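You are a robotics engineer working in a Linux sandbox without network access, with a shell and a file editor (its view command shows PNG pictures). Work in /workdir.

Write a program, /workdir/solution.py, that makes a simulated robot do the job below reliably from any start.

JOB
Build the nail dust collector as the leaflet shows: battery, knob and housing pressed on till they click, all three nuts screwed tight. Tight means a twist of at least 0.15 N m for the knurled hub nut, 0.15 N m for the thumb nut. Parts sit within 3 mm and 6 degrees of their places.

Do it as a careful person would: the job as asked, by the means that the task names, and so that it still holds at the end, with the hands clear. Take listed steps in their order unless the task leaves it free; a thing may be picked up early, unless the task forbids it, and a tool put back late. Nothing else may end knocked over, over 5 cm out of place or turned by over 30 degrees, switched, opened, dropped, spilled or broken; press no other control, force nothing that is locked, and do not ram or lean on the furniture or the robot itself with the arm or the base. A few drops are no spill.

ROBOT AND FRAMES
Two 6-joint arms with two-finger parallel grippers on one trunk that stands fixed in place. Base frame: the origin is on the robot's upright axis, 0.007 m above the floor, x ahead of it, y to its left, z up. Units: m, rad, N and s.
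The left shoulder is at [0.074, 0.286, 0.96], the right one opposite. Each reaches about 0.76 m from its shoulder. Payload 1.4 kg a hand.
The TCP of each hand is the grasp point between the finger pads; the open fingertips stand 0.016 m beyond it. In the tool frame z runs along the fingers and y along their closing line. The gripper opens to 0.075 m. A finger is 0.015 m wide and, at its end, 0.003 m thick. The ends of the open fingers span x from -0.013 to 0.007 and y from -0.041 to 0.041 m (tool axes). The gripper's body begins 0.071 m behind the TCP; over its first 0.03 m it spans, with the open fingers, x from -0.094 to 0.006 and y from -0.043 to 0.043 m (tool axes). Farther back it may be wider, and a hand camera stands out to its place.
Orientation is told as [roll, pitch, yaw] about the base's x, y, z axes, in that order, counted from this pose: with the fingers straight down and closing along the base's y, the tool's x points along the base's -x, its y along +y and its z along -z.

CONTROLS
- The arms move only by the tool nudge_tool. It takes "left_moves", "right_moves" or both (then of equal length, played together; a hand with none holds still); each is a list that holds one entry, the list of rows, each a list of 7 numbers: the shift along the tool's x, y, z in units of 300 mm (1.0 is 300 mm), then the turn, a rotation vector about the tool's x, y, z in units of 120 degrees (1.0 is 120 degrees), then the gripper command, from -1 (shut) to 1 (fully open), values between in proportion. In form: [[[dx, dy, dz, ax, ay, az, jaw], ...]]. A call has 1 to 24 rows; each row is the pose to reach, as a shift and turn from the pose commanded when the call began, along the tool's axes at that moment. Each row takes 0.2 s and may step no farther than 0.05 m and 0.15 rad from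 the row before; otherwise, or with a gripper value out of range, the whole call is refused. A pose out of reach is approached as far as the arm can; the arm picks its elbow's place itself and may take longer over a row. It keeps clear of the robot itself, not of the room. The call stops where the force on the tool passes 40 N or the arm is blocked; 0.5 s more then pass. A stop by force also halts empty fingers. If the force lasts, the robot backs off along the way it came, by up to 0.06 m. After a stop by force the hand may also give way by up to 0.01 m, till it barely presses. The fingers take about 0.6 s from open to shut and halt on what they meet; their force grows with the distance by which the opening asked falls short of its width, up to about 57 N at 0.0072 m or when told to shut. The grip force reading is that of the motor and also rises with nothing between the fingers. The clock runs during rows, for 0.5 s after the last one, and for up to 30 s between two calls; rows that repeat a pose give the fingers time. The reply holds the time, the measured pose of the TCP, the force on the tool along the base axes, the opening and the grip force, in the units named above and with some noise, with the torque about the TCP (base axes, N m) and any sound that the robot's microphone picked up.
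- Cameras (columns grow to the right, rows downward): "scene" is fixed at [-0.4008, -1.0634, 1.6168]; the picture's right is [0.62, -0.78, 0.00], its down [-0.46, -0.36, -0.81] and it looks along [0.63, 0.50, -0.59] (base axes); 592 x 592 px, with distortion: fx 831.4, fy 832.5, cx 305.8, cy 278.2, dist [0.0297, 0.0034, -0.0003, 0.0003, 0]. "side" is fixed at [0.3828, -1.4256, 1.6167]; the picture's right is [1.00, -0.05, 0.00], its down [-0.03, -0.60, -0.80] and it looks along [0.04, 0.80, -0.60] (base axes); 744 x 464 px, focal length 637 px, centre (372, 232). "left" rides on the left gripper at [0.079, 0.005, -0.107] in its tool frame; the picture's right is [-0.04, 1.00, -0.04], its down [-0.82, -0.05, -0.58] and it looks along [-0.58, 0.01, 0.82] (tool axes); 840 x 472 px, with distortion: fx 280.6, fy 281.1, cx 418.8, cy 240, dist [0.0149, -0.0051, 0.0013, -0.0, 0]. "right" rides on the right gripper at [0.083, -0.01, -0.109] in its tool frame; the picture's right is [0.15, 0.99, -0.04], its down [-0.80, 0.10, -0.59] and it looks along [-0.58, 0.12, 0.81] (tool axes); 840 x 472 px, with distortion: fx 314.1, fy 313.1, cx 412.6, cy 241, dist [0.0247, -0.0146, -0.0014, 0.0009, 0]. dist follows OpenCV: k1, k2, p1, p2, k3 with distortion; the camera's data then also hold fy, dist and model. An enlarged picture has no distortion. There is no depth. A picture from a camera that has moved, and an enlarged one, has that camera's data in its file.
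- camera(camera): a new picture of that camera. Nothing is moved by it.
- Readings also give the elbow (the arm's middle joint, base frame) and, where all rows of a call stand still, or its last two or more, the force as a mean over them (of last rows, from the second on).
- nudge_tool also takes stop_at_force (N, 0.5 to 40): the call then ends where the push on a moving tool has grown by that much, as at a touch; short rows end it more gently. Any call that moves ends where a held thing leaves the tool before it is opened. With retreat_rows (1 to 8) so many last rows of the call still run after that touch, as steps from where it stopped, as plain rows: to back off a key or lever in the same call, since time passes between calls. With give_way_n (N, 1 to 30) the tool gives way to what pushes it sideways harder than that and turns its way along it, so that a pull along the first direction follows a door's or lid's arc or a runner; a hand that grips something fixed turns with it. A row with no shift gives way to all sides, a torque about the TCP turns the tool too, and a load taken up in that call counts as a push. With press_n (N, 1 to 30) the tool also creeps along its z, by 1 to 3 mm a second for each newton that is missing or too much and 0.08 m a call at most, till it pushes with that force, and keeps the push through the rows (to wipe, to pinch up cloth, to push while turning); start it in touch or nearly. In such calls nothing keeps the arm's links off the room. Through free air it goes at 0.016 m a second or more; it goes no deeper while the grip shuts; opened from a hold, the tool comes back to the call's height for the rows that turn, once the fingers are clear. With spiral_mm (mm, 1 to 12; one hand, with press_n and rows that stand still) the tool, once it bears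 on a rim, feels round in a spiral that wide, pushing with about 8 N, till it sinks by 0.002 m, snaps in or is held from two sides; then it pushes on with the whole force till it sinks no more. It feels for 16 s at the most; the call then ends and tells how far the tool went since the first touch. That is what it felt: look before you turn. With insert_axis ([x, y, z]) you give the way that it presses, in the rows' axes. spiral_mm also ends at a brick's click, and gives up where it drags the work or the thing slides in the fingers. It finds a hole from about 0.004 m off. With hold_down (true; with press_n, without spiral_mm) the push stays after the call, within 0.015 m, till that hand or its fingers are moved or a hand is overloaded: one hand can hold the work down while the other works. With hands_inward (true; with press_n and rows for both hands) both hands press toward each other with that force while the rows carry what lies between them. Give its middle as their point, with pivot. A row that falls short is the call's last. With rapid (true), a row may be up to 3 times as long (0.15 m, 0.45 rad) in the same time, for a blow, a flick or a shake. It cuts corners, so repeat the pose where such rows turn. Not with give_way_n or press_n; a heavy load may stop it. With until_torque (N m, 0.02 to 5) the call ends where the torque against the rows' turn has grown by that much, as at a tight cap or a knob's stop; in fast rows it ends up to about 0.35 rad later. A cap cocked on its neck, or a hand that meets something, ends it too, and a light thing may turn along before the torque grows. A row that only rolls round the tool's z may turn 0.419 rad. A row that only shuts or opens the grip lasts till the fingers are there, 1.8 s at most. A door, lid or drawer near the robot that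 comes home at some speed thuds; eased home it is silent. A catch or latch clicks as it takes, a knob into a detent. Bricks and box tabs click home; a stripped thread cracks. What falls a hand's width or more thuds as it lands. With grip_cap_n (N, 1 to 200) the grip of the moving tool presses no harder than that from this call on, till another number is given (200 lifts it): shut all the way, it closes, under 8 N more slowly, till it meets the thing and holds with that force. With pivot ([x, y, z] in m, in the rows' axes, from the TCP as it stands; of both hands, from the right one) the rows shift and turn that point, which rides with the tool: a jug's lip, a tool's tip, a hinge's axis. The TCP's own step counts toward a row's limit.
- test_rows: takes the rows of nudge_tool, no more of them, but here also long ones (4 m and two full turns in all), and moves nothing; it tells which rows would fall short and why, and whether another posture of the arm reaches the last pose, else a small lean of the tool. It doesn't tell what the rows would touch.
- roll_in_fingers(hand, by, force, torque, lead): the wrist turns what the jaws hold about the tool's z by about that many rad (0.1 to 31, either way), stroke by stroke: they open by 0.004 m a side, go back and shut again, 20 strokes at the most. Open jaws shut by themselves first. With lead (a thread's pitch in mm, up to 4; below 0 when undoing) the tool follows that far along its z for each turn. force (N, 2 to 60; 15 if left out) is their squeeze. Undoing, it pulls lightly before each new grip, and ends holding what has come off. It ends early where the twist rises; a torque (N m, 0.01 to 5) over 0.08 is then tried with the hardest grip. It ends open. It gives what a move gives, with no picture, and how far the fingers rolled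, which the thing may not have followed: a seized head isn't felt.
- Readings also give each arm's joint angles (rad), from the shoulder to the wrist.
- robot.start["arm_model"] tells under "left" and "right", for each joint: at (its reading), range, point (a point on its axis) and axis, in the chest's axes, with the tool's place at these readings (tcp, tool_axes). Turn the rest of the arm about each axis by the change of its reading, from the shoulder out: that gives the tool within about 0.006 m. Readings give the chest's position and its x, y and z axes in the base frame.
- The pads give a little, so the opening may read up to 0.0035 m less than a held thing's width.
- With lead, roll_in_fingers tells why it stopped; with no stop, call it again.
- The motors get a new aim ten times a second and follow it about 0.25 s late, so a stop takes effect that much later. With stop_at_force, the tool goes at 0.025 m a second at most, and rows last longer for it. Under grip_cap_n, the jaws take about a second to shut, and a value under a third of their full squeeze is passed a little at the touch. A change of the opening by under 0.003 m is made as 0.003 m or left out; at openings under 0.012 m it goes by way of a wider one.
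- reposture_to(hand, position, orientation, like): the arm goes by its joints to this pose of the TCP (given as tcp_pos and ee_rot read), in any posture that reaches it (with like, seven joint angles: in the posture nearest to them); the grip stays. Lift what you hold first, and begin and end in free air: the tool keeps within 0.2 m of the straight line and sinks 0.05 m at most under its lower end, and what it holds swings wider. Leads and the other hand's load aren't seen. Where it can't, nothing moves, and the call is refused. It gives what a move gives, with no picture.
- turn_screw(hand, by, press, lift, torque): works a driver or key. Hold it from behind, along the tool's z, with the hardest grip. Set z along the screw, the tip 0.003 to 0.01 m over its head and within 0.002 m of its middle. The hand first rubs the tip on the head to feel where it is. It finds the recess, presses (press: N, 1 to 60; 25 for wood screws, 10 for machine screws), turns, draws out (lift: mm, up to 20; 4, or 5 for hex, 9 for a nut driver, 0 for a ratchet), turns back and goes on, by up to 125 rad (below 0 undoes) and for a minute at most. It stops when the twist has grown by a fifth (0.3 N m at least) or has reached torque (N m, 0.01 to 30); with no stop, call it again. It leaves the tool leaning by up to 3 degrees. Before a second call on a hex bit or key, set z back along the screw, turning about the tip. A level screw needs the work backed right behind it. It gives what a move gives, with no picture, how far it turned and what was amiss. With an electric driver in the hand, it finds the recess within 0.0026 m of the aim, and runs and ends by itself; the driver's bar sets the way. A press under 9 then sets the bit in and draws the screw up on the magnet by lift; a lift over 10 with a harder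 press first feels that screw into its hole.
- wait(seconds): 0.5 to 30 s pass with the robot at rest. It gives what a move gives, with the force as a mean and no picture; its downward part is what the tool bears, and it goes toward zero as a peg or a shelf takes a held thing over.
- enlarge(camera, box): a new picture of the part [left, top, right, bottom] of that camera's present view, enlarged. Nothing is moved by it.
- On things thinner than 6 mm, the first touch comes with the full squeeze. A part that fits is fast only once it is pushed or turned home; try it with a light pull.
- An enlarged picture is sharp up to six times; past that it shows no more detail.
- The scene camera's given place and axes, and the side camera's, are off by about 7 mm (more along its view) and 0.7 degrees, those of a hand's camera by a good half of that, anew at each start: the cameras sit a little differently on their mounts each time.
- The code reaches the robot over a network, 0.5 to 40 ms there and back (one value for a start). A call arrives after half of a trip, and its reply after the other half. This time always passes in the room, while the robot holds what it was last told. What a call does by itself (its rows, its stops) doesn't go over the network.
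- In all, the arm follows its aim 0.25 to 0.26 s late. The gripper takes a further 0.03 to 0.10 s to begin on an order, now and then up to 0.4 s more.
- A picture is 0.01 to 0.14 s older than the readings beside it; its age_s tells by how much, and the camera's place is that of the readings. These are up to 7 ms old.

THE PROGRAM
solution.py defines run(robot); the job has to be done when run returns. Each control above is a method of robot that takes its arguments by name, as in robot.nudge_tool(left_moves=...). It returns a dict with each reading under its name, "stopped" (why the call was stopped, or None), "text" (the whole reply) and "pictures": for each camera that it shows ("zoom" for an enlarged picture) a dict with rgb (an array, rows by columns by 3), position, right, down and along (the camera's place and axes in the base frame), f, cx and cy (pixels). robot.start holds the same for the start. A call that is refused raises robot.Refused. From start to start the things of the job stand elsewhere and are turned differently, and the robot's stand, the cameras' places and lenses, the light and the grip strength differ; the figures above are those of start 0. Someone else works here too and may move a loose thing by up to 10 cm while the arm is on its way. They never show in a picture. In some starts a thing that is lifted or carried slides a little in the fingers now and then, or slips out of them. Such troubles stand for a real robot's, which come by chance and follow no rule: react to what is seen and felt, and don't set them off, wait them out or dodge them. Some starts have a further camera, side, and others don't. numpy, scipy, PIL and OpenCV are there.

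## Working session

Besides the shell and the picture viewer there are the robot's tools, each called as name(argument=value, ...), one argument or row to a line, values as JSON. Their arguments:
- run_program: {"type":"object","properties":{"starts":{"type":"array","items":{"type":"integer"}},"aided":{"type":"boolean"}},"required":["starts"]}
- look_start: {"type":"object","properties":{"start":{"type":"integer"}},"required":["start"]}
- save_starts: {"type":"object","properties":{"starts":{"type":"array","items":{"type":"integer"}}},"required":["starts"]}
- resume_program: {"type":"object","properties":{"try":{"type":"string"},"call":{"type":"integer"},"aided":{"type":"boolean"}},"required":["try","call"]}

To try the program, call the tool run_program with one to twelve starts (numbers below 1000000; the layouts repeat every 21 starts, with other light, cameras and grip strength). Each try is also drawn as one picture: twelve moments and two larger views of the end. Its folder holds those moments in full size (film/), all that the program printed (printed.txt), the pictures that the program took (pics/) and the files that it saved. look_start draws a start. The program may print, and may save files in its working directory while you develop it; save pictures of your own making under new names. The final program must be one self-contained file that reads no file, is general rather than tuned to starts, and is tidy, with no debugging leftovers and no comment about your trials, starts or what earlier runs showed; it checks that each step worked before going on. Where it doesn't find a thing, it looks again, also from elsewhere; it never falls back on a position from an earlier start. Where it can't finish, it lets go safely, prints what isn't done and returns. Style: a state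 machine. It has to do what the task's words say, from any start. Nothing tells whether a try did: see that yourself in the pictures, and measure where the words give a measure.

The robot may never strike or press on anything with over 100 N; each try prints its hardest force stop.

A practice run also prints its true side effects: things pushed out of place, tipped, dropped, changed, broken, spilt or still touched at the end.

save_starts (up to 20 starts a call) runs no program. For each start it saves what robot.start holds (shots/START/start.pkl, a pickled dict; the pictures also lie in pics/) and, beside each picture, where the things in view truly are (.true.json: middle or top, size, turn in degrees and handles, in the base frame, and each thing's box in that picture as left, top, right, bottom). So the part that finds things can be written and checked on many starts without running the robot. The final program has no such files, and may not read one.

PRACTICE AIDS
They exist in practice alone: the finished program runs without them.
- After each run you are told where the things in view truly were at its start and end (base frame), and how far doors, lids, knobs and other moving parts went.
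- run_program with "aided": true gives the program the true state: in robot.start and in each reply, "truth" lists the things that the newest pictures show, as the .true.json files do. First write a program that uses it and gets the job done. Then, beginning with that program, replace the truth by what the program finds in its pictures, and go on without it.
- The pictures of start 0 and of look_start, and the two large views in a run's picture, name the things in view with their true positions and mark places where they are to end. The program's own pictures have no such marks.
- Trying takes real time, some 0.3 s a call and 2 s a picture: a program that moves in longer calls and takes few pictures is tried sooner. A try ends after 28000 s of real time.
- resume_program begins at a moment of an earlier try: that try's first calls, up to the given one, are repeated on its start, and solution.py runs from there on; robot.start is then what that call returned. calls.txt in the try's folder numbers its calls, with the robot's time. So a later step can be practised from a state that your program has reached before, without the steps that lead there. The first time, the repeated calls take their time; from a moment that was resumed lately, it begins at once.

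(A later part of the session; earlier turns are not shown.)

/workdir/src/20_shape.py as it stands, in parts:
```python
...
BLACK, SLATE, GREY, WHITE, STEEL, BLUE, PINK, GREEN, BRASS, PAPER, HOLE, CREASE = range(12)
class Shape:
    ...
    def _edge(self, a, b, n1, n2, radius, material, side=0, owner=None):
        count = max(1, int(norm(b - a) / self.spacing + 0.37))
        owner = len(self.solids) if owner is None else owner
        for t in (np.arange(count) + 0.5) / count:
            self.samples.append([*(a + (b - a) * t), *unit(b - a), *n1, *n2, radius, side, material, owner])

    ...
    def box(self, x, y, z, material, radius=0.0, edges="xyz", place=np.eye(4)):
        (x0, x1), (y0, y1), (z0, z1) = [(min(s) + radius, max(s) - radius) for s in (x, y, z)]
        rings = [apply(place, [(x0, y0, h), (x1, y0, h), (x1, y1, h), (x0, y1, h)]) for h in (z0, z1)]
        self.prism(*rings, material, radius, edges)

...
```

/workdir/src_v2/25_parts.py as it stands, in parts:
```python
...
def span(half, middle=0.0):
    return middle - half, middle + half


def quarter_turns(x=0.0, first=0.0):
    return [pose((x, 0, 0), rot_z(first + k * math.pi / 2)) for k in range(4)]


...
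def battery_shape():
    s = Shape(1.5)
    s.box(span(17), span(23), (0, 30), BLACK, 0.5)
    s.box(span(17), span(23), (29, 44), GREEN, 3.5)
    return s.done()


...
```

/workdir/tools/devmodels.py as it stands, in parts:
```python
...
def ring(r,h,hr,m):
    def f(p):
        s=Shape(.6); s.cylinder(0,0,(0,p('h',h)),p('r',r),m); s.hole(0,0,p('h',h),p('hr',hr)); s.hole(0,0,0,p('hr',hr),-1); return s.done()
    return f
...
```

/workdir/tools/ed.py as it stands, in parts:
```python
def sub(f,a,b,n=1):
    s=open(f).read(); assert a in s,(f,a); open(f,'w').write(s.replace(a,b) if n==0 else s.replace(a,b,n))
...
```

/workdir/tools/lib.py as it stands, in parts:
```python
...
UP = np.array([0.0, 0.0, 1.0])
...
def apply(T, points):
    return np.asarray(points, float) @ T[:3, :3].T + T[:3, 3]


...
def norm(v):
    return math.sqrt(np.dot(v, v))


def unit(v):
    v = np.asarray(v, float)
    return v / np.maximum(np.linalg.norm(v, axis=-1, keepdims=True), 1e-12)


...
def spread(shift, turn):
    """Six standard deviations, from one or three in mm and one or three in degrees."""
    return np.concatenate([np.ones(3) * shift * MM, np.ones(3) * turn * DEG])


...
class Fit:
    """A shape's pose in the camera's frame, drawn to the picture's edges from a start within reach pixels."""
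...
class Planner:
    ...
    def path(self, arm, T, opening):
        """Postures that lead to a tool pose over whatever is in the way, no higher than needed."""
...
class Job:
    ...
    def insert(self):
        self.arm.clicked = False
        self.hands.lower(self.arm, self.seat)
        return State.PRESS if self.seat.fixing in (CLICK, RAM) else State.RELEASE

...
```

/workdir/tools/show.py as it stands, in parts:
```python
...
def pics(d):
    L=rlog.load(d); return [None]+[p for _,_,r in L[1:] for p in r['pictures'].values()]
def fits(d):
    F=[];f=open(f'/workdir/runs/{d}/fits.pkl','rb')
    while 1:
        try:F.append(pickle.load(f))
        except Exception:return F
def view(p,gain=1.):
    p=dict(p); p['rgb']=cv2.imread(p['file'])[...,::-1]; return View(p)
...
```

```bash
cd /workdir && cat src/20_shape.py src/50_kit.py
```

```text
# ---------------------------------------------------------------- shapes made of convex solids

BLACK, SLATE, GREY, WHITE, STEEL, BLUE, PINK, GREEN, BRASS, PAPER, HOLE, CREASE = range(12)


class Shape:
    """Convex solids with sample points on their edges. It is described in mm and kept in m."""

    def __init__(self, spacing, creases=True):
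        self.spacing, self.creases = spacing, creases
        self.solids, self.samples = [], []

    def _edge(self, a, b, n1, n2, radius, material, side=0, owner=None):
        count = max(1, int(norm(b - a) / self.spacing + 0.37))
        owner = len(self.solids) if owner is None else owner
        for t in (np.arange(count) + 0.5) / count:
            self.samples.append([*(a + (b - a) * t), *unit(b - a), *n1, *n2, radius, side, material, owner])

    @staticmethod
    def _faces(low, high):
        """Outward normals of the sides, the bottom and the top between two rings, and a point of each."""
        sides = np.cross(np.roll(low + high, -1, 0) - low - high, np.roll(high - low, -1, 0) + high - low)
        normals = unit(np.vstack([sides] + [np.cross(r[1] - r[0], r[2] - r[1]) for r in (low, high)]))
        points = np.vstack([(np.roll(low + high, -1, 0) + low + high) / 4, low.mean(0), high.mean(0)])
        normals *= np.sign(np.sum(normals * (points - (low + high).mean(0) / 2), 1))[:, None]
        return normals, points

    def _solid(self, low, high, material, grow=0.0):
        normals, points = self._faces(low, high)
        corners = np.vstack([low, high])
        corners = corners + grow * np.sign(corners - corners.mean(0))
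        self.solids.append((normals, np.sum(normals * points, 1) + grow, material, corners))

    def prism(self, low, high, material, radius=0.0, edges="xyz"):
        """Edges: x and y name alternate edges of both rings, t those of the top ring, z those between the rings."""
        low, high = np.array(low, float), np.array(high, float)
        n, _ = self._faces(low, high)
        count = len(low)
        for i in range(count):
            j = (i + 1) % count
            if "xy"[i % 2] in edges:
                self._edge(low[i], low[j], n[i], n[-2], radius, material)
            if "xy"[i % 2] in edges or "t" in edges:
                self._edge(high[i], high[j], n[i], n[-1], radius, material)
            if "z" in edges:
                self._edge(low[j], high[j], n[i], n[j], radius, material)
        self._solid(low, high, material, radius)

    def box(self, x, y, z, material, radius=0.0, edges="xyz", place=np.eye(4)):
        (x0, x1), (y0, y1), (z0, z1) = [(min(s) + radius, max(s) - radius) for s in (x, y, z)]
        rings = [apply(place, [(x0, y0, h), (x1, y0, h), (x1, y1, h), (x0, y1, h)]) for h in (z0, z1)]
        self.prism(*rings, material, radius, edges)

    def _rim(self, centre, radius, flat, outward, material, bevel=0.0, owner=None):
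        count = max(12, int(2 * math.pi * radius / self.spacing + 0.37))
        for a in np.arange(count) * 2 * math.pi / count:
            R = rot_z(a)
            p = np.array(centre, float) + R[:, 0] * (radius - bevel) - UP * flat * bevel
            self._edge(p - R[:, 1] * 0.01, p + R[:, 1] * 0.01, UP * flat, R @ outward, bevel, material, owner=owner)

    def cylinder(self, x, y, z, radius, material, top_radius=None, edges="btz", bevel=0.0):
        """Edges: b names the bottom rim, t the top rim, z the sides."""
        top_radius = top_radius or radius
        outward = unit([z[1] - z[0], 0, radius - top_radius])
        if "b" in edges:
            self._rim((x, y, z[0]), radius, -1, outward, material, bevel)
        if "t" in edges:
            self._rim((x, y, z[1]), top_radius, 1, outward, material, bevel)
        if "z" in edges:
            for side in (-1, 1):
                self._edge(np.array([x, y, z[0] + bevel]), np.array([x, y, z[1] - bevel]), UP, UP, radius, material, side)
        ring = np.array([rot_z(a)[:, 0] for a in np.arange(14) * math.pi / 7])
        self._solid(ring * radius + (x, y, z[0]), ring * top_radius + (x, y, z[1]), material)

    def pin(self, x, y, z):
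        self.cylinder(x, y, (z[0], z[1] - 2), 3, STEEL, edges="z")
        self.cylinder(x, y, (z[1] - 2, z[1]), 3, STEEL, 1.7, edges="t")

    def hole(self, x, y, z, radius, facing=1, material=HOLE):
        self._rim((x, y, z), radius, facing, np.array([1.0, 0, 0]), material, owner=-1)

    def patch(self, x, y, z, material, place=np.eye(4)):
        """A rectangle drawn on a face that looks along z."""
        ring = apply(place, [(x[0], y[0], z), (x[1], y[0], z), (x[1], y[1], z), (x[0], y[1], z)])
        for a, b in zip(ring, np.roll(ring, -1, 0)):
            self._edge(a, b, place[:3, 2], unit((a + b) / 2 - ring.mean(0)), 0.0, material, owner=-1)

    def add(self, other, place):
        R, first = place[:3, :3], len(self.solids)
        self.samples += [[*apply(place, s[:3]), *(np.reshape(s[3:12], (3, 3)) @ R.T).ravel(), *s[12:15],
                          s[15] + first * (s[15] >= 0)] for s in other.samples]
        self.solids += [(normals @ R.T, offsets + normals @ R.T @ place[:3, 3], material, apply(place, corners))
                        for normals, offsets, material, corners in other.solids]

    def done(self):
        s = np.array(self.samples).reshape(-1, 16)
        s = s[np.random.default_rng(0).permutation(len(s))]
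        self.anchor, self.tangent, self.n1, self.n2 = s[:, 0:3] * MM, s[:, 3:6], s[:, 6:9], s[:, 9:12]
        self.radius, self.side = s[:, 12] * MM, s[:, 13]
        self.material, self.owner = s[:, 14].astype(int), s[:, 15].astype(int)
        self.normals = np.vstack([solid[0] for solid in self.solids])
        self.offsets = np.concatenate([solid[1] for solid in self.solids]) * MM
        self.first = np.cumsum([0] + [len(solid[1]) for solid in self.solids[:-1]])
        self.materials = np.array([solid[2] for solid in self.solids])
        self.corners = np.vstack([solid[3] for solid in self.solids]) * MM
        self.low, self.high = self.corners.min(0), self.corners.max(0)
        self.middle = (self.low + self.high) / 2
        self.extent = np.linalg.norm(self.corners - self.middle, axis=1).max()
        self.probes = np.vstack([self.corners, self.anchor[:200]])
        return self

    def hits(self, eye, points):
        """For each solid and ray from the eye, where the ray enters: 1 is at its point, inf is a miss."""
        along = (self.normals @ (points - eye).T).astype(np.float32)
        along[np.abs(along) < 1e-9] = 1e-9
        t = (self.offsets - self.normals @ eye).astype(np.float32)[:, None] / along
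        inward, outward = np.where(along < 0, t, -np.inf), np.where(along > 0, t, np.inf)
        spans = list(zip(self.first, [*self.first[1:], None]))
        enter = np.array([inward[a:b].max(0) for a, b in spans])
        leave = np.array([outward[a:b].min(0) for a, b in spans])
        return np.where((enter < leave) & (enter > 0), enter, np.inf)

    def distance(self, points):
        """How far at least the points are from the shape; below zero inside it."""
        beyond = points @ self.normals.T - self.offsets
        return np.maximum.reduceat(beyond, self.first, axis=1).min(1)

    def outline(self, eye):
        """Edge points as seen from the eye: places, directions across the edge, materials, and which are in view."""
        ray = eye - self.anchor
        across = np.cross(self.tangent, ray)
        clear = np.linalg.norm(across, axis=1)
        across, ray = unit(across), unit(ray)
        f1, f2 = np.sum(self.n1 * ray, 1), np.sum(self.n2 * ray, 1)
        drawn, smooth = self.owner < 0, self.side != 0
        outward = np.where(drawn[:, None], self.n2, self.n1 + self.n2)
        across *= np.where(smooth, self.side, np.sign(np.sum(across * outward, 1) + 1e-9))[:, None]
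        crease = ~drawn & ~smooth & (f1 > 0.15) & (f2 > 0.15) & (self.radius < 1.1 * MM)
        shown = np.where(drawn, f1 > 0.2, np.where(smooth, clear > 2.5 * self.radius, (f1 * f2 < 0) | crease))
        grazing = np.minimum(self.radius / np.maximum(clear, 1e-9), 0.9)[:, None]
        toward = unit(ray - self.tangent * np.sum(ray * self.tangent, 1)[:, None])
        points = self.anchor + self.radius[:, None] * np.where(
            crease[:, None], unit(outward), across * np.sqrt(1 - grazing ** 2) + toward * grazing)
        return points, across, np.where(crease, CREASE, self.material), shown


def separation(a, b, limit):
    """About how far apart two bodies (shape, scale, pose) are, up to the limit."""
    for (shape, scale, T), (other, other_scale, other_T) in ((a, b), (b, a)):
        relative = inv(T) @ other_T
        if norm(apply(relative, other.middle * other_scale) - shape.middle * scale) > (
                shape.extent * scale + other.extent * other_scale + limit):
            break
        points = apply(relative, other.probes * other_scale) / scale
        points = points[np.all((points > shape.low - abs(limit)) & (points < shape.high + abs(limit)), 1)]
        if len(points):
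            limit = min(limit, shape.distance(points).min() * scale)
    return limit


# ---------------------------------------------------------------- the parts, how they are held and where they go

ROUND = 24
CLICK, RAM, THREAD = "pressed on till it clicks", "used crosswise to press the housing home", "screwed tight"


class Kind:
    """turns: how often it looks the same in a full turn. grips: (point in mm, width in mm, yaws in degrees)."""

    def __init__(self, name, shape, colour, turns, grips, count=1, flips=False):
        self.name, self.shape, self.colour, self.turns, self.count = name, shape, colour, turns, count
        self.grips = [(np.array(point) * MM, width * MM, yaw * DEG) for point, width, yaws in grips for yaw in yaws]
        self.flip = pose(2 * shape.middle, rot_x(math.pi)) if flips else None
        self.small = shape.extent < 0.04
        self.least_score = 0.5 if self.small else 0.4

    def attitudes(self):
        """The ways in which it may lie about."""
        step = (30 if self.turns == ROUND else 10 if self.small else 6) * DEG
        if not self.grips:
            return [rot_z(yaw * DEG) for yaw in range(-120, -59, 3)]
        ways = [(np.eye(3), self.turns)]
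        if self.turns == ROUND:
            ways += [(rot_y(90 * DEG), 1 if self.flip is None else 2), (rot_y(35 * DEG), 1)]
        elif self.small:
            ways += [(rot_y(90 * DEG) @ rot_z(k * math.pi / 8), 1) for k in range(8)]
        return [rot_z(yaw) @ R for R, turns in ways for yaw in np.arange(0, 2 * math.pi / turns - 1e-6, step)]


CHASSIS = Kind("chassis", chassis_shape(), GREY, 1, [((68, y, 22), 54, (90, 270)) for y in (-40, 0, 40)])
KNOB = Kind("knob", knob_shape(), PINK, ROUND, [((0, 0, 9.5), 22, [0])])
BATTERY = Kind("battery", battery_shape(), GREEN, 2, [((0, 0, 29), 46, [0]), ((0, 0, 29), 34, [90])])
DAMPER = Kind("damper", ring_shape(7, 11, BLUE), BLUE, ROUND, [((0, 0, 8.5), 14, [0])], 4, True)
MOTOR = Kind("motor", motor_shape(), BLACK, 4, [((0, 0, 12.5), 34, range(0, 90, 15))])
IMPELLER = Kind("impeller", impeller_shape(), GREEN, 6, [((0, 0, 17.5), 32, range(0, 60, 15))])
HUB_NUT = Kind("hub nut", ring_shape(10.8, 12, BRASS), BRASS, ROUND, [((0, 0, 9.5), 22, [0])], 1, True)
HOUSING = Kind("housing", housing_shape(), GREY, 2, [((58, y, 50), 8, (90, 270)) for y in (0, -25, 25)]
               + [((x, 58, 50), 8, (0, 180)) for x in (-30, 30)])
FILTER = Kind("filter", filter_shape(), BLACK, 2, [((35, 0, 18), 3, (90, 270)), ((35, 0, 18), 32, (0, 180))])
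GRILLE = Kind("grille", grille_shape(), PINK, 2, [((0, 0, 12.5), 12, [90]), ((0, 0, 12.5), 60, [0])])
THUMB_NUT = Kind("thumb nut", ring_shape(11.3, 13, BLACK), BLACK, ROUND, [((0, 0, 9.5), 23, [0])], 2, True)
LEAFLET = Kind("leaflet", leaflet_shape(), PAPER, 1, [])
KIT = [IMPELLER, GRILLE, FILTER, MOTOR, CHASSIS, LEAFLET, HOUSING, BATTERY, KNOB, HUB_NUT, DAMPER, THUMB_NUT]


def turned(T, count):
    return np.array([T @ pose(R=rot_z(2 * math.pi * k / count)) for k in range(count)])


class Thing(Frame):
    def __init__(self, belief, kind):
        super().__init__(belief, None, np.eye(4), np.zeros(6))
        self.kind, self.name, self.shape = kind, kind.name, kind.shape
        self.known, self.seat, self.score, self.scaled = False, None, 1.0, kind is not LEAFLET

    @property
    def scale(self):
        return self.belief.scale if self.scaled else 1.0

    @property
    def middle(self):
        return apply(self.T, self.shape.middle * self.scale)

    @property
    def toppled(self):
        return self.kind.small and lean(self.T) > 45 * DEG

    @property
    def upper_side(self):
        """Which side is up while it is toppled, as a turn about its own axis."""
        yaw = heading(self.T[2])
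        return rot_z(yaw if self.kind.turns == ROUND else yaw - wrap(yaw, math.pi / 2))

    def corners(self, T=None):
        return apply(self.T if T is None else T, self.shape.corners * self.scale)

    def body(self, T=None):
        return self.shape, self.scale, self.T if T is None else T


class Board(Frame):
    THICKNESS = 8 * MM
    known = True

    def __init__(self, belief, side):
        super().__init__(belief, None, np.eye(4), np.zeros(6))
        self.half, self.shape = side / 2, Shape(15)
        self.shape.box(span(self.half / MM), span(self.half / MM), (0, self.THICKNESS / MM), SLATE)
        self.shape.done()

    def lay(self, table, landmark, local):
        """Puts it on the table, as well known as the landmark beside it."""
        self.put(landmark, table.T @ local, spread((2, 2, 30), (10, 10, 1)))
        self.attach(table)
        self.pin(local, spread((1e4, 1e4, 0.1), (0.02, 0.02, 1e3)))

    def body(self):
        return self.shape, 1.0, self.T


class Seat:
    """Where a part goes on its host (mm), how far it slides in (mm), and how it is made fast."""

    def __init__(self, kind, landmarks, place, depth, fixing=None, turns=None, yaw=0.0):
        self.kind, self.landmarks, self.host, self.fixing = kind, landmarks, landmarks[0], fixing
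        self.place, self.depth, self.turns, self.yaw = np.array(place) * MM, depth * MM, turns or kind.turns, yaw
        self.thing, self.done = None, False

    def pose(self, above=0.0):
        return self.host.T @ pose(self.place * self.host.scale + UP * above, rot_z(self.yaw))

    @property
    def mouth(self):
        return self.depth * self.host.scale

    def nearest(self, T, above=0.0):
        """The pose over this seat that is the least turned from T."""
        own = self.pose(above)
        yaw = heading((inv(own) @ T)[:3, 0])
        return own @ pose(R=rot_z(yaw if self.turns == ROUND else yaw - wrap(yaw, 2 * math.pi / self.turns)))

    def misfit(self, thing):
        """How far a thing is beside and above this seat, and how far it is turned from it."""
        d = inv(self.nearest(thing.T)) @ thing.T
        return norm(d[:2, 3]), d[2, 3], norm(rot_log(d[:3, :3]))

    @property
    def proud(self):
        """How high a thing may seem to rest here: a nut on its thread, the housing on its clips."""
        return self.mouth - 1.5 * MM if self.fixing == THREAD else 6 * MM if self.kind is HOUSING else 4 * MM

    def holds(self, thing):
        beside, above, turn = self.misfit(thing)
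        return beside < 4 * MM and turn < 8 * DEG and above + 0.5 * turn * thing.shape.extent < self.proud


def leaflet_steps(chassis, motor, impeller, housing, grille):
    """The housing clicks only under a push on its middle, so the grille serves as a bar across its rim."""
    posts = [(FAN_X + x, y, PLATE_TOP) for x in span(POST) for y in span(POST)]
    return [Seat(KNOB, [chassis], (*KNOB_SHAFT, 34), 10, CLICK),
            Seat(BATTERY, [chassis], (*BAY, BAY_FLOOR), POD_TOP - BAY_FLOOR, CLICK),
            *[Seat(DAMPER, [chassis], post, 22) for post in posts],
            Seat(MOTOR, [chassis], (FAN_X, 0, 23), 11),
            Seat(IMPELLER, [motor, chassis], (0, 0, 18), 29, turns=ROUND),
            Seat(HUB_NUT, [motor, impeller, chassis], (0, 0, 36), 11, THREAD),
            Seat(HOUSING, [chassis], (FAN_X, 0, PLATE_TOP), 10),
            Seat(GRILLE, [housing, chassis], (0, 0, 72), 18, RAM, yaw=90 * DEG),
            Seat(FILTER, [housing, chassis], (0, 0, 62), 10),
            Seat(GRILLE, [housing, chassis], (0, 0, 72), 18),
            *[Seat(THUMB_NUT, [housing, grille, chassis], (0, y, 76), 14, THREAD) for y in span(STUD_Y)]]
```

```bash
cd /workdir && cat src/57_scout.py src/60_plan.py
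```

```text
# ---------------------------------------------------------------- finding things

class Scout:
    """Searches whole pictures for the things whose places are not known, and maps the table."""
    CELL = 2 * MM
    GROUND = np.stack(np.meshgrid(np.arange(0.1, 0.9, CELL), np.arange(-0.9, 0.6, CELL), 0.0, indexing="ij"), -1)[:, :, 0]

    def __init__(self, world):
        self.world, self.mistaken = world, []

    def overhead(self, camera, view, height, unmasked=()):
        """A view laid onto a plane over the table: the cells' places and colours, and which show nothing known."""
        bare = np.ones(view.rgb.shape[:2], np.uint8)
        for shape, scale, T in self.world.occluders(camera, [*self.world.boards, *unmasked]):
            for *_, corners in shape.solids:
                corners = apply(T, corners * MM * scale)
                if corners[:, 2].min() > 0.02:
                    cv2.fillConvexPoly(bare, cv2.convexHull(np.rint(view.project(corners)).astype(np.int32)), 0)
        places = self.GROUND + UP * (self.world.table.T[2, 3] + height)
        uv = view.project(apply(inv(camera.T), places)).astype(np.float32)
        return places, view.colours(uv, 0.7), cv2.remap(cv2.erode(bare, np.ones((5, 5))), uv, None, cv2.INTER_NEAREST) > 0

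    def clues(self, camera, view, kind):
        """Places where the view shows a blot of a kind's colour and size, the likeliest first."""
        world, height = self.world, kind.shape.middle[2] + Board.THICKNESS / 2
        perches = [thing for thing in world.things if world.boards and thing.scaled and kind.colour not in thing.shape.materials]
        places, colours, bare = self.overhead(camera, view, height, perches)
        suits = likeness(colours, kind.colour)[0] * bare
        if not kind.small:
            light = np.log(colours.mean(-1) + 12)
            suits *= ramp(cv2.morphologyEx(light, cv2.MORPH_GRADIENT, np.ones((3, 3))), 0.05, 0.2)
        size = kind.shape.extent / self.CELL
        stride = max(1, int(size / 5))
        blots = cv2.blur(cv2.blur(suits, (int(0.7 * size) | 1,) * 2), (int(0.7 * size) | 1,) * 2)[::stride, ::stride]
        peaks = np.argwhere((blots == ndimage.maximum_filter(blots, 7)) & (blots > 0.03))
        ring = np.array([rot_z(a)[:2, 0] for a in np.arange(12) * math.pi / 6]) * 1.6 * size / stride
        around = ndimage.map_coordinates(blots, (peaks[:, None] + ring).transpose(2, 0, 1), order=1, mode="nearest")
        strength = blots[tuple(peaks.T)] - np.sort(around, 1)[:, -3 if kind.small else -5]
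        found = []
        for k in np.argsort(-strength):
            place = places[tuple(peaks[k] * stride)]
            if (strength[k] > (0.1 if kind.small else 0.02) and all(norm(place - p) > kind.shape.extent / 2 for p in found)
                    and min(norm((place - arm.base)[:2]) for arm in world.arms) < 0.8 + kind.shape.extent):
                found.append(place)
        eye, lift = camera.T[:3, 3], UP * kind.shape.middle[2]
        others = [thing for thing in world.things + world.boards if thing not in perches]
        return [world.cast(eye - lift, place[None] - lift, others)[0] + lift for place in found[:kind.count + 4]]

    def guesses(self, camera, view, thing, place, radius, best=1):
        """The poses near a place, in the camera's frame, that suit a view best."""
        back = inv(camera.T)
        depths = (1.0,) if sum(other.known for other in self.world.things) > 1 else (1.0, 0.93, 1.07)
        poses = [pose(apply(back, place) * depth, back[:3, :3] @ R) @ pose(-thing.shape.middle * thing.scale)
                 for depth in depths for R in thing.kind.attitudes()]
        return search(view, thing.shape, thing.scale, poses, radius, self.others(camera, thing), best)

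    def others(self, camera, thing):
        return self.world.occluders(camera, self.world.boards + [thing])

    def examine(self, camera, thing, place, radius=0.012, least_share=0.6):
        """Takes a close picture of a place, and enters the thing if it is there."""
        world, shape, others = self.world, thing.shape, self.others(camera, thing)
        view = world.snap(camera, place[None], 1.3 * shape.extent + radius)

        def fitted(T, reach):
            return Fit(view, shape, thing.scale, T, T, np.diag(spread(20, 6) ** 2), others, reach)

        def merit(fit):
            upright = abs((camera.T @ fit.T)[2, 2]) > math.cos(12 * DEG)
            return fit.score * min(1.0, fit.share / 0.8) + 0.05 * upright

        guesses = self.guesses(camera, view, thing, place, radius, 7 if thing.kind.small else 3) if view else []
        fits = [fitted(T, reach) for _, T, reach in guesses]
        if thing.kind.turns == 2 and not thing.kind.small:
            fits += [fitted(turned(fit.T, 4)[1], 8.0) for fit in fits]
        self.fit = fit = max(fits, key=merit, default=None)
        least_share *= 1.0 if shape is thing.kind.shape else 0.3
        if fit is None or fit.score < (0.52 if thing.scaled else 0.8) or fit.share < least_share:
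            return False
        if not thing.known and not self.vacant(apply(camera.T @ fit.T, shape.middle * thing.scale), thing):
            return False
        thing.shape = thing.kind.shape
        thing.put(camera, camera.T @ fit.T, spread(50, 10))
        world.accept(camera, thing, fit)
        world.rest(thing)
        thing.known = True
        return True

    def leads(self, views, thing):
        """Cameras and places that are worth a close picture, the most promising first."""
        clues = [(rank, camera, place) for camera, view in views.items()
                 for rank, place in enumerate(self.clues(camera, view, thing.kind))]
        doubtful = []
        for _, camera, place in sorted(clues, key=lambda clue: clue[0] + 2 * norm(clue[2] - clue[1].T[:3, 3])):
            if self.vacant(place, thing):
                for score, T, _ in self.guesses(camera, views[camera], thing, place, 0.6 * thing.shape.extent):
                    lead = camera, apply(camera.T @ T, thing.shape.middle * thing.scale)
                    self.score = score
                    if score > (0.62 if thing.kind.small else 0.45):
                        yield lead
                    elif score > 0.25:
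                        doubtful.append((score, lead))
        for self.score, lead in sorted(doubtful, key=lambda item: -item[0])[:thing.kind.count + 2]:
            if self.vacant(lead[1], thing):
                yield lead

    def vacant(self, place, thing):
        taken = [other.middle for other in self.world.all(thing.kind) if other.known]
        taken += [middle for kind, middle in self.mistaken if kind is thing.kind]
        return all(norm((middle - place)[:2]) > 0.02 for middle in taken)

    def scan(self, cameras):
        world = self.world
        views = {camera: world.picture(camera) for camera in cameras}
        for kind in sorted(KIT, key=lambda kind: not all(thing.known for thing in world.all(kind))):
            missing = [thing for thing in world.all(kind) if not thing.known]
            for camera, place in self.leads(views, missing[0]) if missing else ():
                if self.examine(camera, missing[-1], place) and missing.pop() and not missing:
                    break
            if not kind.small and kind is not LEAFLET and not missing and not world.boards:
                for camera, view in views.items():
                    world.sight(camera, view, world.all(kind)[0])
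        return views

    def votes(self, views, among):
        """For each cell, how many views show board there, how many the table top and how many something else."""
        votes = np.zeros((3, *among.shape), np.float32)
        for camera, view in views.items():
            _, colours, bare = self.overhead(camera, view, Board.THICKNESS)
            r, g, b = np.moveaxis(np.log(colours + 12), -1, 0)
            shade = np.stack([r - b, g - (r + b) / 2, 0.3 * g], -1)
            samples = shade[bare & (among > 0)]
            if len(samples) > 5000:
                samples = samples[np.argsort(samples[:, 0])]
                cool, warm = np.median(samples[:len(samples) // 3], 0), np.median(samples[-len(samples) // 5:], 0)
                board, top = (np.linalg.norm(shade - c, axis=-1) < norm(warm - cool) / 2 for c in (cool, warm))
                votes += np.array([board, top, ~board & ~top]) * bare * (1.0 if camera.parent else 0.5)
        return votes

    def map_table(self, views):
        """Enters the two boards, which lie among the parts."""
        world, cells = self.world, self.GROUND[..., :2]
        middles = np.array([thing.middle[:2] for thing in world.things if thing.known and thing.scaled])
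        among = np.zeros(cells.shape[:2], np.uint8)
        cv2.fillConvexPoly(among, cv2.convexHull(((middles - cells[0, 0]) / self.CELL)[:, ::-1].astype(np.int32)), 1)
        board, top, other = self.votes(views, among)
        evidence = board - top - 0.3 * other

        def square(p, points):
            local = np.abs((points - p[:2]) @ rot_z(p[2] * 7)[:2, :2])
            return ramp(p[3] / 2 - np.maximum(local[..., 0], local[..., 1]), -self.CELL, self.CELL)

        for _ in range(2):
            trusted = np.where(among, evidence, np.minimum(evidence, 0))
            start = cells[among > 0][cv2.blur(trusted, (int(0.27 / self.CELL),) * 2)[among > 0].argmax()]
            near = np.linalg.norm(cells - start, axis=-1) < 0.26
            points, values, p = cells[near], evidence[near], np.array([*start, 0.0, 0.29])
            for _ in range(2):
                p = optimize.minimize(lambda p: -values @ square(p, points) + ((p[3] - 0.29) / MM) ** 2 / 5, p, method="Nelder-Mead",
                                      options=dict(initial_simplex=p + 0.015 * np.eye(5, 4), xatol=2e-4, fatol=3)).x
            world.boards.append(Board(world.belief, p[3]))
            landmark = min((thing for thing in world.things if thing.known and not thing.kind.small),
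                           key=lambda thing: norm(thing.middle[:2] - p[:2]))
            world.boards[-1].lay(world.table, landmark, pose((*p[:2], 0), rot_z(p[2] * 7)))
            evidence = evidence - 9 * square(p, cells)


# ---------------------------------------------------------------- choosing grips, places and paths

PICK_GAP, RELEASE_GAP = 16 * MM, 9 * MM
TILTS = np.array([0, 7, -7, 14, -14, 21, -21, 28, -28, 35, -35, 41, -41, 46, 50]) * DEG
TIPS = np.array([(x, 0, z) for z, *ends, _, _ in FINGER[:2] for x in ends]) * MM - PINCH
RELAY_COST = 3.0
CARE = 5.0  # An awkward hand counts more at a seat: it sees the seat badly, and a push bends its wrist.
TRUNK_FRONT = 0.16


class Move(collections.namedtuple("Move", "cost arm thing hand width source goal seat", defaults=[None] * 7)):
    """The hand takes a thing that has the source pose and brings it to the goal, which lies in the seat if one is named."""

    def __bool__(self):
        return self.arm is not None


NO_MOVE = Move(math.inf)


def hold(point, yaw, tilt):
    """The hand's pose for a grip. However it is tilted, the fingertips reach equally far down."""
    R = hand_axes(yaw, tilt)
    return pose(point - UP * (np.min(TIPS @ R[2]) + TIPS[0, 2]) - R @ PINCH, R)


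def upright_holds(thing):
    """Poses of the hand in a thing's frame, each with the width between the fingers."""
    return [(hold(point * thing.scale, yaw, tilt), width * thing.scale)
            for point, width, yaw in thing.kind.grips for tilt in TILTS]


def toppled_holds(thing):
    lying = pose(thing.shape.middle * thing.scale, thing.upper_side @ rot_y(math.pi / 2))
    length, width, height = np.ptp(thing.corners(inv(lying)), axis=0)
    return [(lying @ hold(UP * max(0.0, 8 * MM - height / 2), k * math.pi / 2, tilt), length if k % 2 else width)
            for k in range(4) for tilt in TILTS]


def strain(arm, T, rise=0.04):
    """How awkward tool poses are for an arm; infinite where it cannot get there and rise from there."""
    T = T.copy()
    T[..., :2, 3] += unit(T[..., :2, 3] - arm.base[:2]) * 4 * MM
    low, high = (inverse(arm.base, raised(T, dz)) - arm.faults[:6] for dz in (0.0, rise))
    spare = np.minimum(leeway(low), leeway(high))
    tilt = np.arccos(np.clip(-T[..., 2, :3] @ rot_y(7 * DEG)[:, 2], -1, 1))
    cost = ((tilt / (25 * DEG)) ** 2 + (T[..., 2, 1] / 0.25) ** 2 + 0.15 * low[..., 5] ** 2
            + ramp(-high[..., 2], -1.0, -0.4) ** 2 + 2 * ramp(-spare, -0.2, 0.0) ** 2)
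    return np.where(spare > 0.02, cost, math.inf)


def distance_from(arm, points):
    return np.linalg.norm(points[..., :2] - arm.base[:2], axis=-1)


def joint_line(arm, a, b):
    poses = [forward(arm.base, q)[0] for q in np.linspace(a, b, 7)]
    steps = [gap(A, B) for A, B in zip(poses, poses[1:])]
    count = int(6 * max(max(norm(d[:3]) / 0.042, norm(d[3:]) / 0.135) for d in steps)) + 1
    return list(np.linspace(a, b, count + 1)[1:])


def lifted(arm, q, height):
    """A posture like q with the tool at least so high."""
    T = forward(arm.base, q)[0]
    if height <= T[2, 3]:
        return q
    straight = inverse(arm.base, raised(T, height - T[2, 3]))
    if leeway(straight) > 0.02:
        return straight
    for _ in range(3):
        p = forward(arm.base, q)[0][:3, 3]
        q = q - np.eye(6)[1] * (height - p[2]) / distance_from(arm, p)
    return q


class Planner:
    CELL, ORIGIN, CELLS = 5 * MM, np.array([0.1, -0.9]), (300, 160)

    def __init__(self, world):
        self.world = world
        self.reserved, self.ignored = [], []

    def clearance(self, body, bodies, limit):
        """How far a body is from the table, the robot's trunk and the other bodies, up to the limit."""
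        shape, scale, T = body
        x, _, z = apply(T, shape.corners * scale).T
        limit = min(limit, z.min() - self.world.table.T[2, 3], np.maximum(x - TRUNK_FRONT, z - self.world.right.base[2]).min())
        for other in bodies:
            limit = separation(body, other, limit)
        return limit

    def crowding(self, T, opening, held, bodies):
        """How tight it is for a hand at T that opens so wide round the held body. The fingertips may brush a board."""
        opening, boards = round(min(opening, FULL_OPENING) / MM), [board.shape for board in self.world.boards]
        hand = hand_shape(opening), 1.0, raised(T, 5 * MM)
        tips = self.clearance(hand, [body for body in bodies + [held] if body[0] not in boards], 4 * MM) / MM
        if tips < 2:
            return math.inf
        tips = self.clearance(hand, [body for body in bodies if body[0] in boards], tips * MM) / MM
        rest = self.clearance((hand_shape(opening, tips=False), 1.0, T), bodies, 14 * MM) / MM
        return math.inf if rest < 3 else ((4 - tips) / 1.5) ** 2 + ((14 - rest) / 6) ** 2

    def cheapest(self, arm, thing, goals, onward, best, seat=None, ghosts=()):
        """The best move of a thing to one of the goals, which have these onward costs, if it beats the best so far."""
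        swivels = np.array([0, -15, 15, -30, 30] if thing.toppled and not arm.load else [0]) * DEG
        if arm.load:
            holds, sources = [(inv(thing.local), arm.width)], thing.T[None]
        elif thing.toppled:
            holds = toppled_holds(thing)
            sources = np.array([pose(thing.middle, rot_z(a)) @ shifted(thing.T, -thing.middle) for a in swivels])
        else:
            holds, sources = upright_holds(thing), turned(thing.T, thing.kind.turns)
        weight, rise = (CARE, seat.mouth + 0.02) if seat else (0.5, 0.04)
        foot, bodies = thing.corners(goals[0])[:, 2].min(), self.world.bodies([thing, *self.ignored]) + list(ghosts)
        take, put = np.zeros((len(holds), len(sources))), np.full((len(holds), len(goals)), math.inf)
        for h, (G, width) in enumerate(holds):
            if not arm.load:
                take[h] = strain(arm, sources @ G) + 0.1 * np.linalg.norm(sources @ G - arm.T, axis=(1, 2)) + 25 * swivels ** 2
            lowest = apply(goals[0] @ G, hand_shape(round(width / MM)).corners)[:, 2].min()
            if take[h].min() + np.min(onward) < best.cost and lowest > foot - 3 * MM:
                put[h] = weight * strain(arm, goals @ G, rise) + onward
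        checked = {(0, 0, PICK_GAP)} if arm.load else set()
        for gain in np.linspace(0, 1.5, 500):
            h = np.argmin(take.min(1) + put.min(1))
            (G, width), s, g = holds[h], take[h].argmin(), put[h].argmin()
            if take[h, s] + put[h, g] + gain >= best.cost:
                break
            for costs, k, X, spare in ((take, s, sources[s], PICK_GAP), (put, g, goals[g], RELEASE_GAP)):
                if (h, k, spare) not in checked and take[h, s] < math.inf:
                    checked.add((h, k, spare))
                    costs[h, k] += self.crowding(X @ G, width + spare, thing.body(X), bodies)
            if take[h, s] + put[h, g] < best.cost:
                best = Move(take[h, s] + put[h, g], arm, thing, sources[s] @ G, width, sources[s], goals[g], seat)
        return best

    def spots(self, thing, attitudes, obstacles):
        """Poses on a grid over the table, for each attitude, and a cost for the lack of flat room round each."""
        world, roomy, flat = self.world, np.zeros(self.CELLS, np.uint8), np.ones(self.CELLS, np.uint8)

        def hull(points, origin=self.ORIGIN):
            return cv2.convexHull(np.rint((points[:, :2] - origin) / self.CELL).astype(np.int32))

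        boards = [apply(board.T, board.shape.corners) for board in world.boards]
        cv2.fillConvexPoly(roomy, hull(np.vstack(boards)), 1)
        delicate = thing.kind.small or thing.kind is CHASSIS
        free = cv2.dilate(roomy, np.ones((3, 3)), iterations=0 if delicate else 6)
        cv2.polylines(flat, [hull(board) for board in boards], True, 0)
        for shape, scale, T in obstacles:
            corners = apply(T, shape.corners * scale)
            taller = corners[:, 2] - world.table.T[2, 3] - thing.shape.high[2]
            outline = hull(corners[taller <= max(0.025, taller.min() + MM)])
            for mask, margin in ((free, 0.02), (roomy, 0.02 + np.clip(taller.max(), 0, 0.09))):
                cv2.fillConvexPoly(mask, outline, 0)
                cv2.polylines(mask, [outline], True, 0, round(margin / self.CELL))
        room = np.dstack([cv2.distanceTransform(mask, cv2.DIST_L2, 3) for mask in (free, roomy, flat)]) * self.CELL
        cells = 3 * np.argwhere(free[::3, ::3])[:, ::-1]
        places = np.column_stack([self.ORIGIN + cells * self.CELL, np.zeros(len(cells))])
        places[:, 2] = world.ground(places, world.things)
        half = int(thing.shape.extent / self.CELL) + 1
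        poses, rooms = [], []
        for R in attitudes:
            T = pose(-R @ thing.shape.middle * thing.scale, R)
            corners, footprint = thing.corners(T), np.zeros((2 * half + 1,) * 2, np.uint8)
            cv2.fillConvexPoly(footprint, hull(corners, -half * self.CELL), 1)
            rooms.append(cv2.erode(room, footprint)[cells[:, 1], cells[:, 0]])
            poses.append(np.tile(raised(T, 3 * MM - corners[:, 2].min()), (len(cells), 1, 1)))
            poses[-1][:, :3, 3] += places
        poses, rooms = np.array(poses), np.minimum(rooms, 1.0) / MM
        lack = np.where(rooms > 6, (np.maximum(0, 25 - rooms) / (14, 14, 12)) ** 2, (math.inf, 5.0, math.inf if delicate else 4.0))
        return poses, lack.sum(-1) + 2 * np.linalg.norm(places - thing.middle, axis=-1)

    def finishing_holds(self, thing, seat):
        """The best few ways to hold a thing in its seat: cost, arm and hold."""
        goals, bodies, found = turned(seat.pose(), seat.turns), self.world.bodies([thing, *self.ignored]), {}
        holds = upright_holds(thing)
        costs = np.array([[strain(arm, goals @ G, seat.mouth + 0.02) for G, _ in holds] for arm in self.world.arms])
        for a, h, g in np.argwhere(np.isfinite(costs))[np.argsort(costs[np.isfinite(costs)])][:200]:
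            if (a, h) not in found and len(found) < 8:
                G, width = holds[h]
                tight = self.crowding(goals[g] @ G, width + RELEASE_GAP, thing.body(goals[g]), bodies)
                if tight < math.inf:
                    found[a, h] = (CARE * costs[a, h, g] + tight, self.world.arms[a], G)
        return list(found.values())

    def relay(self, thing, seat, best=NO_MOVE):
        """The best move to a free spot from where the thing gets to its seat well, unless the given one is better."""
        world = self.world
        finishes = self.finishing_holds(thing, seat) if seat else []
        finishes = finishes or [(0.0, self.nearest_arm(world.chassis), G) for k in (1, 5, 9)
                                for G, _ in upright_holds(thing)[k::len(TILTS)]]
        least = RELAY_COST + min(cost for cost, _, _ in finishes)
        askew = (25 if thing.kind.turns == ROUND else 10) * DEG
        for tilt, extra in [(0.0, 0.0), (askew, 1.0), (math.pi / 2, 4 * RELAY_COST)][:3 if thing.toppled else 1]:
            if least + extra >= best.cost:
                break
            side = thing.upper_side.T if thing.toppled else np.eye(3)
            yaws = [rot_z(2 * math.pi * k / ROUND) for k in range(ROUND)]
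            goals, costs = self.spots(thing, [R @ rot_y(-tilt) @ side for R in yaws],
                                      world.bodies([thing, *world.boards, *self.ignored]) + self.reserved)
            standing = goals @ pose(R=side.T @ rot_y(tilt) @ side)
            onward = np.min([cost + strain(arm, standing @ G) for cost, arm, G in finishes], 0)
            onward = np.tile(onward.reshape(thing.kind.turns, -1, goals.shape[1]).min(0), (thing.kind.turns, 1))
            goals, costs = goals.reshape(-1, 4, 4), (costs + onward + RELAY_COST + extra).ravel()
            for arm in self.free_arms(thing):
                reach = distance_from(arm, goals[:, :3, 3])
                averted = 1 + np.sum(goals[:, :2, 2] * (goals[:, :2, 3] - arm.base[:2]), 1) / reach
                total = costs + (tilt > askew) * (((reach - 0.4) / 0.08) ** 2 + 3 * averted)
                handy = np.argsort(total + (np.maximum(0, reach - 0.45) / 0.1) ** 2)[:3000]
                best = self.cheapest(arm, thing, goals[handy], total[handy], best)
        return best

    def free_arms(self, thing):
        return [arm for arm in self.world.arms if arm.load is thing] or sorted(
            self.world.arms, key=lambda arm: distance_from(arm, thing.middle))

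    def nearest_arm(self, thing):
        return min(self.world.arms, key=lambda arm: distance_from(arm, thing.middle))

    def direct(self, thing, goals, seat=None):
        best = NO_MOVE
        for arm in self.free_arms(thing):
            best = self.cheapest(arm, thing, goals, 0.0, best, seat)
        return best

    def bring(self, thing, seat):
        """The next move of a thing on the way to its seat."""
        return self.relay(thing, seat, NO_MOVE if thing.toppled else self.direct(thing, turned(seat.pose(), seat.turns), seat))

    def berth(self):
        """A better place for the chassis, if there is one. It leaves room for a hand that leans over to a far part."""
        world, chassis = self.world, self.world.chassis

        def remoteness(T):
            reach = distance_from(self.nearest_arm(chassis), (T @ (FAN_X * MM, 0, 0, 1))[..., :3])
            return (np.maximum(0, np.abs(reach - 0.41) - 0.03) / 0.035) ** 2

        def covers(point, radius):
            local = np.abs(np.einsum("nij,ni->nj", poses[:, :2, :2], point[:2] - poses[:, :2, 3]))
            return np.linalg.norm(np.maximum(0, local - chassis.shape.high[:2] * chassis.scale), axis=1) < radius

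        attitudes = [rot_z(heading(chassis.T[:3, 0]) + turn * DEG) for turn in (0, -10, 10)]
        poses, costs = self.spots(chassis, attitudes, [])
        poses, costs = poses.reshape(-1, 4, 4), (0.4 * costs + remoteness(poses) + RELAY_COST + [[0], [0.2], [0.2]]).ravel()
        for thing in world.loose():
            costs += covers(thing.middle, thing.shape.extent + 0.02) * (0.3 if thing.toppled else 0.5 + 35 * thing.shape.extent)
            outward = (thing.middle - self.nearest_arm(thing).base) * (1, 1, 0)
            if norm(outward) > 0.63:
                costs += 8 * covers(thing.middle - 0.135 * unit(outward), 0.05)
        return poses[costs.argmin()] if costs.min() < remoteness(chassis.T) else None

    def in_the_way(self, but):
        """The loose things that lie where room is reserved, or could not be taken once that room is filled."""
        def hemmed_in(thing):
            goals = raised(turned(thing.T, 1 if thing.toppled else thing.kind.turns), 0.01)
            return not any(self.cheapest(arm, thing, goals, 0.0, Move(8.0), None, self.reserved) for arm in self.world.arms)

        gaps = [(min(separation(thing.body(), ghost, 0.15) for ghost in self.reserved), thing)
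                for thing in self.world.loose() if thing.kind is not but]
        return [thing for room, thing in gaps if room < 0.01 or (room < 0.15 and but is HOUSING and hemmed_in(thing))]

    def hindrances(self, thing, errand):
        """Loose things that stand in the way of an errand with this one. As each is named, the errand's room is reserved."""
        reserved = self.reserved
        others = sorted(set(self.world.loose()) - {thing}, key=lambda other: norm(other.middle - thing.middle))
        for group in [[other] for other in others] + [[other for other in others if other.kind.small], others]:
            self.reserved, self.ignored = reserved, group
            move, self.ignored = errand(), []
            if move and group:
                room = [(hand_shape(round((move.width + PICK_GAP) / MM)), 1.0, move.hand), thing.body(move.goal)]
                self.reserved = reserved + room
                yield min(group, key=lambda other: min(separation(other.body(), body, 0.3) for body in room))

    def stroke(self, seat):
        """The longest turn that an arm can give a nut in one grip: the arm, and the hand's poses in the nut's frame."""
        nut, best, turner = seat.thing, [], None
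        (point, width, _), bodies = nut.kind.grips[0], self.world.bodies([nut])
        for arm, tilt in itertools.product(self.free_arms(nut), TILTS[TILTS >= 0]):
            run, longest = [], best
            for yaw in heading(seat.pose()[:3, :3].T @ (nut.middle - arm.base)) + np.arange(2.0, -2.0, -0.135):
                G = hold(point * nut.scale, yaw, tilt)
                T = seat.pose() @ G
                fits = strain(arm, T) < math.inf and self.crowding(T, width + 0.012, nut.body(seat.pose()), bodies) < 2
                run = run + [G] if fits else []
                longest = max(longest, run, key=len)
            if len(longest) > 1.1 * len(best):
                best, turner = longest, arm
        if len(best) < 4:
            raise Setback(f"no arm can turn the {nut.name}")
        return turner, np.array(best)

    def path(self, arm, T, opening):
        """Postures that lead to a tool pose over whatever is in the way, no higher than needed."""
        ends, bodies = [arm.true_q, inverse(arm.base, T)], self.world.bodies([arm.load])

        def room(H):
            limit = self.clearance((hand_shape(round(opening / MM)), 1.0, H), bodies, 0.02)
            return self.clearance(arm.load.body(H @ arm.load.local), bodies, limit) if arm.load else limit

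        needed = [min(0.008, room(arm.T) - 4 * MM), 0.016, min(0.008, room(T) - 4 * MM)]
        heights = min(arm.T[2, 3], T[2, 3]) + np.arange(0, 0.32, 0.015)
        for share, height in itertools.product((1.0, 0.3), heights):
            stops = [ends[0], *(lifted(arm, q, height) for q in ends), ends[1]]
            legs = [[] if a is b else joint_line(arm, a, b) for a, b in zip(stops, stops[1:])]
            if all(room(H) >= min(least, least * share) for first, leg, least in zip(stops, legs, needed)
                   for H in dense([forward(arm.base, q)[0] for q in [first] + leg], 0.02)):
                return sum(legs, [])
        raise Setback(f"the {arm.side} arm has no clear path")
```

```bash
cd /workdir && export OMP_NUM_THREADS=1 && python - <<'E'
import sys; sys.path.insert(0,'tools'); from ed import *
sub('src/20_shape.py','''        """Edges: x and y name alternate edges of both rings, t those of the top ring, z those between the rings."""''','''        """Edges: x and y name alternate edges of both rings, b and t the bottom and the top ring, z those between them."""''')
sub('src/20_shape.py','''            if "xy"[i % 2] in edges:
''','''            if "xy"[i % 2] in edges or "b" in edges:
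''')
sub('src/20_shape.py','''    def patch(self, x, y, z, material, place=np.eye(4)):''','''    def border(self, a, b, facing, outward, material):
        """A line on a face where a colour ends."""
        self._edge(a, b, facing, outward, 0.0, material, owner=-1)

    def patch(self, x, y, z, material, place=np.eye(4)):''')
sub('src/20_shape.py','''            self._edge(a, b, place[:3, 2], unit((a + b) / 2 - ring.mean(0)), 0.0, material, owner=-1)''','''            self.border(a, b, place[:3, 2], unit((a + b) / 2 - ring.mean(0)), material)''')
sub('src/25_parts.py','''    s.box(span(17), span(23), (0, 30), BLACK, 0.5)
    s.box(span(17), span(23), (29, 44), GREEN, 3.5)
''','''    s.box(span(17), span(23), (0, 31), BLACK, 1.5, "bz")
    s.box(span(17), span(23), (27.5, 43.6), GREEN, 3.5, "tz")
    for place, (x, y) in zip(quarter_turns(), [(17, 21), (23, 15)] * 2):
        s.border(*apply(place, [(x, -y, 31), (x, y, 31)]), place[:3, 0], -UP, GREEN)
''')
E
./b exp/dev.py; cat tools/ed.py; python - <<'E'
import sys,glob; sys.path.insert(0,'/workdir/tools')
from show import *
C=[]
for d in sorted(os.listdir('/workdir/runs')):
    if d>'017':
        P=pics(d); C+=[(d,P[f[0]],f) for f in fits(d) if f[1]=='battery' and f[5] and P[f[0]]['cam'] in('left','right') and norm(f[3][:3,3])<.25]
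C=C[::max(1,len(C)//40)]; print(len(C)); V=[view(p) for _,p,_ in C]
sh=battery_shape();F=[]
for v,(d,p,f) in zip(V,C):
    T=f[3]
    for _ in range(2): x=Fit(v,sh,f[2],T,T,np.diag(spread(5,5)**2),(),15); T=x.T
    F.append(x)
print(np.percentile([x.score for x in F],[10,30,50,90]).round(2),np.mean([x.score for x in F]).round(3))
E
time ./dr
```

```text
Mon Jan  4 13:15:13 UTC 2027
def sub(f,a,b,n=1):
    s=open(f).read(); assert a in s,(f,a); open(f,'w').write(s.replace(a,b) if n==0 else s.replace(a,b,n))
def between(f,a,b,new):
    s=open(f).read(); i=s.index(a); j=s.index(b,i) if b else len(s); open(f,'w').write(s[:i]+new+s[j:])
49
[0.57 0.64 0.71 0.84] 0.712
 9 CHOOSE: no damper is in sight and in reach
 1 Not done: damper put in place; motor put in place; impeller put in place; hub nut screwed tight; housing put in place; grille used crosswise to press the housing 
 1 0 moves 7 sim 217 cpu 27 r 0.505->0.505 hits 0  battR dampL
 1 2 moves 18 sim 525 cpu 12 r 0.447->0.447 hits 0  battR housL grilR
 1 4 moves 19 sim 546 cpu 12 r 0.426->0.426 hits 0  battR dampL housL grilR
 1 6 moves 21 sim 601 cpu 14 r 0.503->0.503 hits 0  battR dampL dampL impeL housL grilR
 1 8 moves 21 sim 604 cpu 17 r 0.398->0.398 hits 0  battR dampR motoL housL grilR nutR
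 1 10 moves 26 sim 706 cpu 19 r 0.540->0.439 hits 6 (63, -0.2) motoR chasR filtR knobR battR dampL dampL filtR grilR grilR nutR
 1 12 moves 19 sim 561 cpu 12 r 0.448->0.448 hits 0  battR dampL dampL grilR
 1 14 moves 24 sim 667 cpu 17 r 0.528->0.528 hits 18 (116, -3.4) battR dampL dampL dampL impeR housL grilR grilR filtR
 1 16 moves 20 sim 582 cpu 12 r 0.436->0.436 hits 0  battR dampL dampL housL grilR
 1 18 moves 19 sim 545 cpu 14 r 0.589->0.479 hits 1 (17, -0.1) knobR chasR battR grilR
 1 20 moves 22 sim 630 cpu 12 r 0.484->0.484 hits 0  battR dampL dampL dampL impeR housL grilR
 1 1 moves 25 sim 676 cpu 19 r 0.552->0.461 hits 1 (32, -0.1) motoR knobR chasR battR dampL dampL housL grilR grilR filtR
 1 3 moves 21 sim 613 cpu 21 r 0.471->0.471 hits 15 (133, -0.8) battR housL dampL dampL impeL grilR
 1 5 moves 19 sim 572 cpu 12 r 0.497->0.497 hits 1 (188, -0.1) battR dampL nutR grilR
 1 7 moves 24 sim 648 cpu 16 r 0.518->0.446 hits 1 (17, -0.4) nutR chasR battR dampL dampL impeL housL grilR grilR
 1 9 moves 19 sim 565 cpu 13 r 0.526->0.526 hits 0  battR dampR dampL grilR
 1 11 moves 21 sim 603 cpu 17 r 0.556->0.459 hits 0  chasR battR dampL grilR grilR nutR
 1 13 moves 18 sim 525 cpu 12 r 0.450->0.450 hits 0  battR housL grilR
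 1 15 moves 17 sim 518 cpu 9 r 0.539->0.539 hits 0  battR grilR
 1 17 moves 24 sim 672 cpu 20 r 0.488->0.488 hits 0  battR battR dampL dampL dampL motoL impeR housL grilR
 1 19 moves 22 sim 611 cpu 16 r 0.457->0.457 hits 1 (331, -0.3) battR dampR dampL housL grilR grilR nutR
real	2m49.243s
user	5m12.366s
sys	0m7.878s
```

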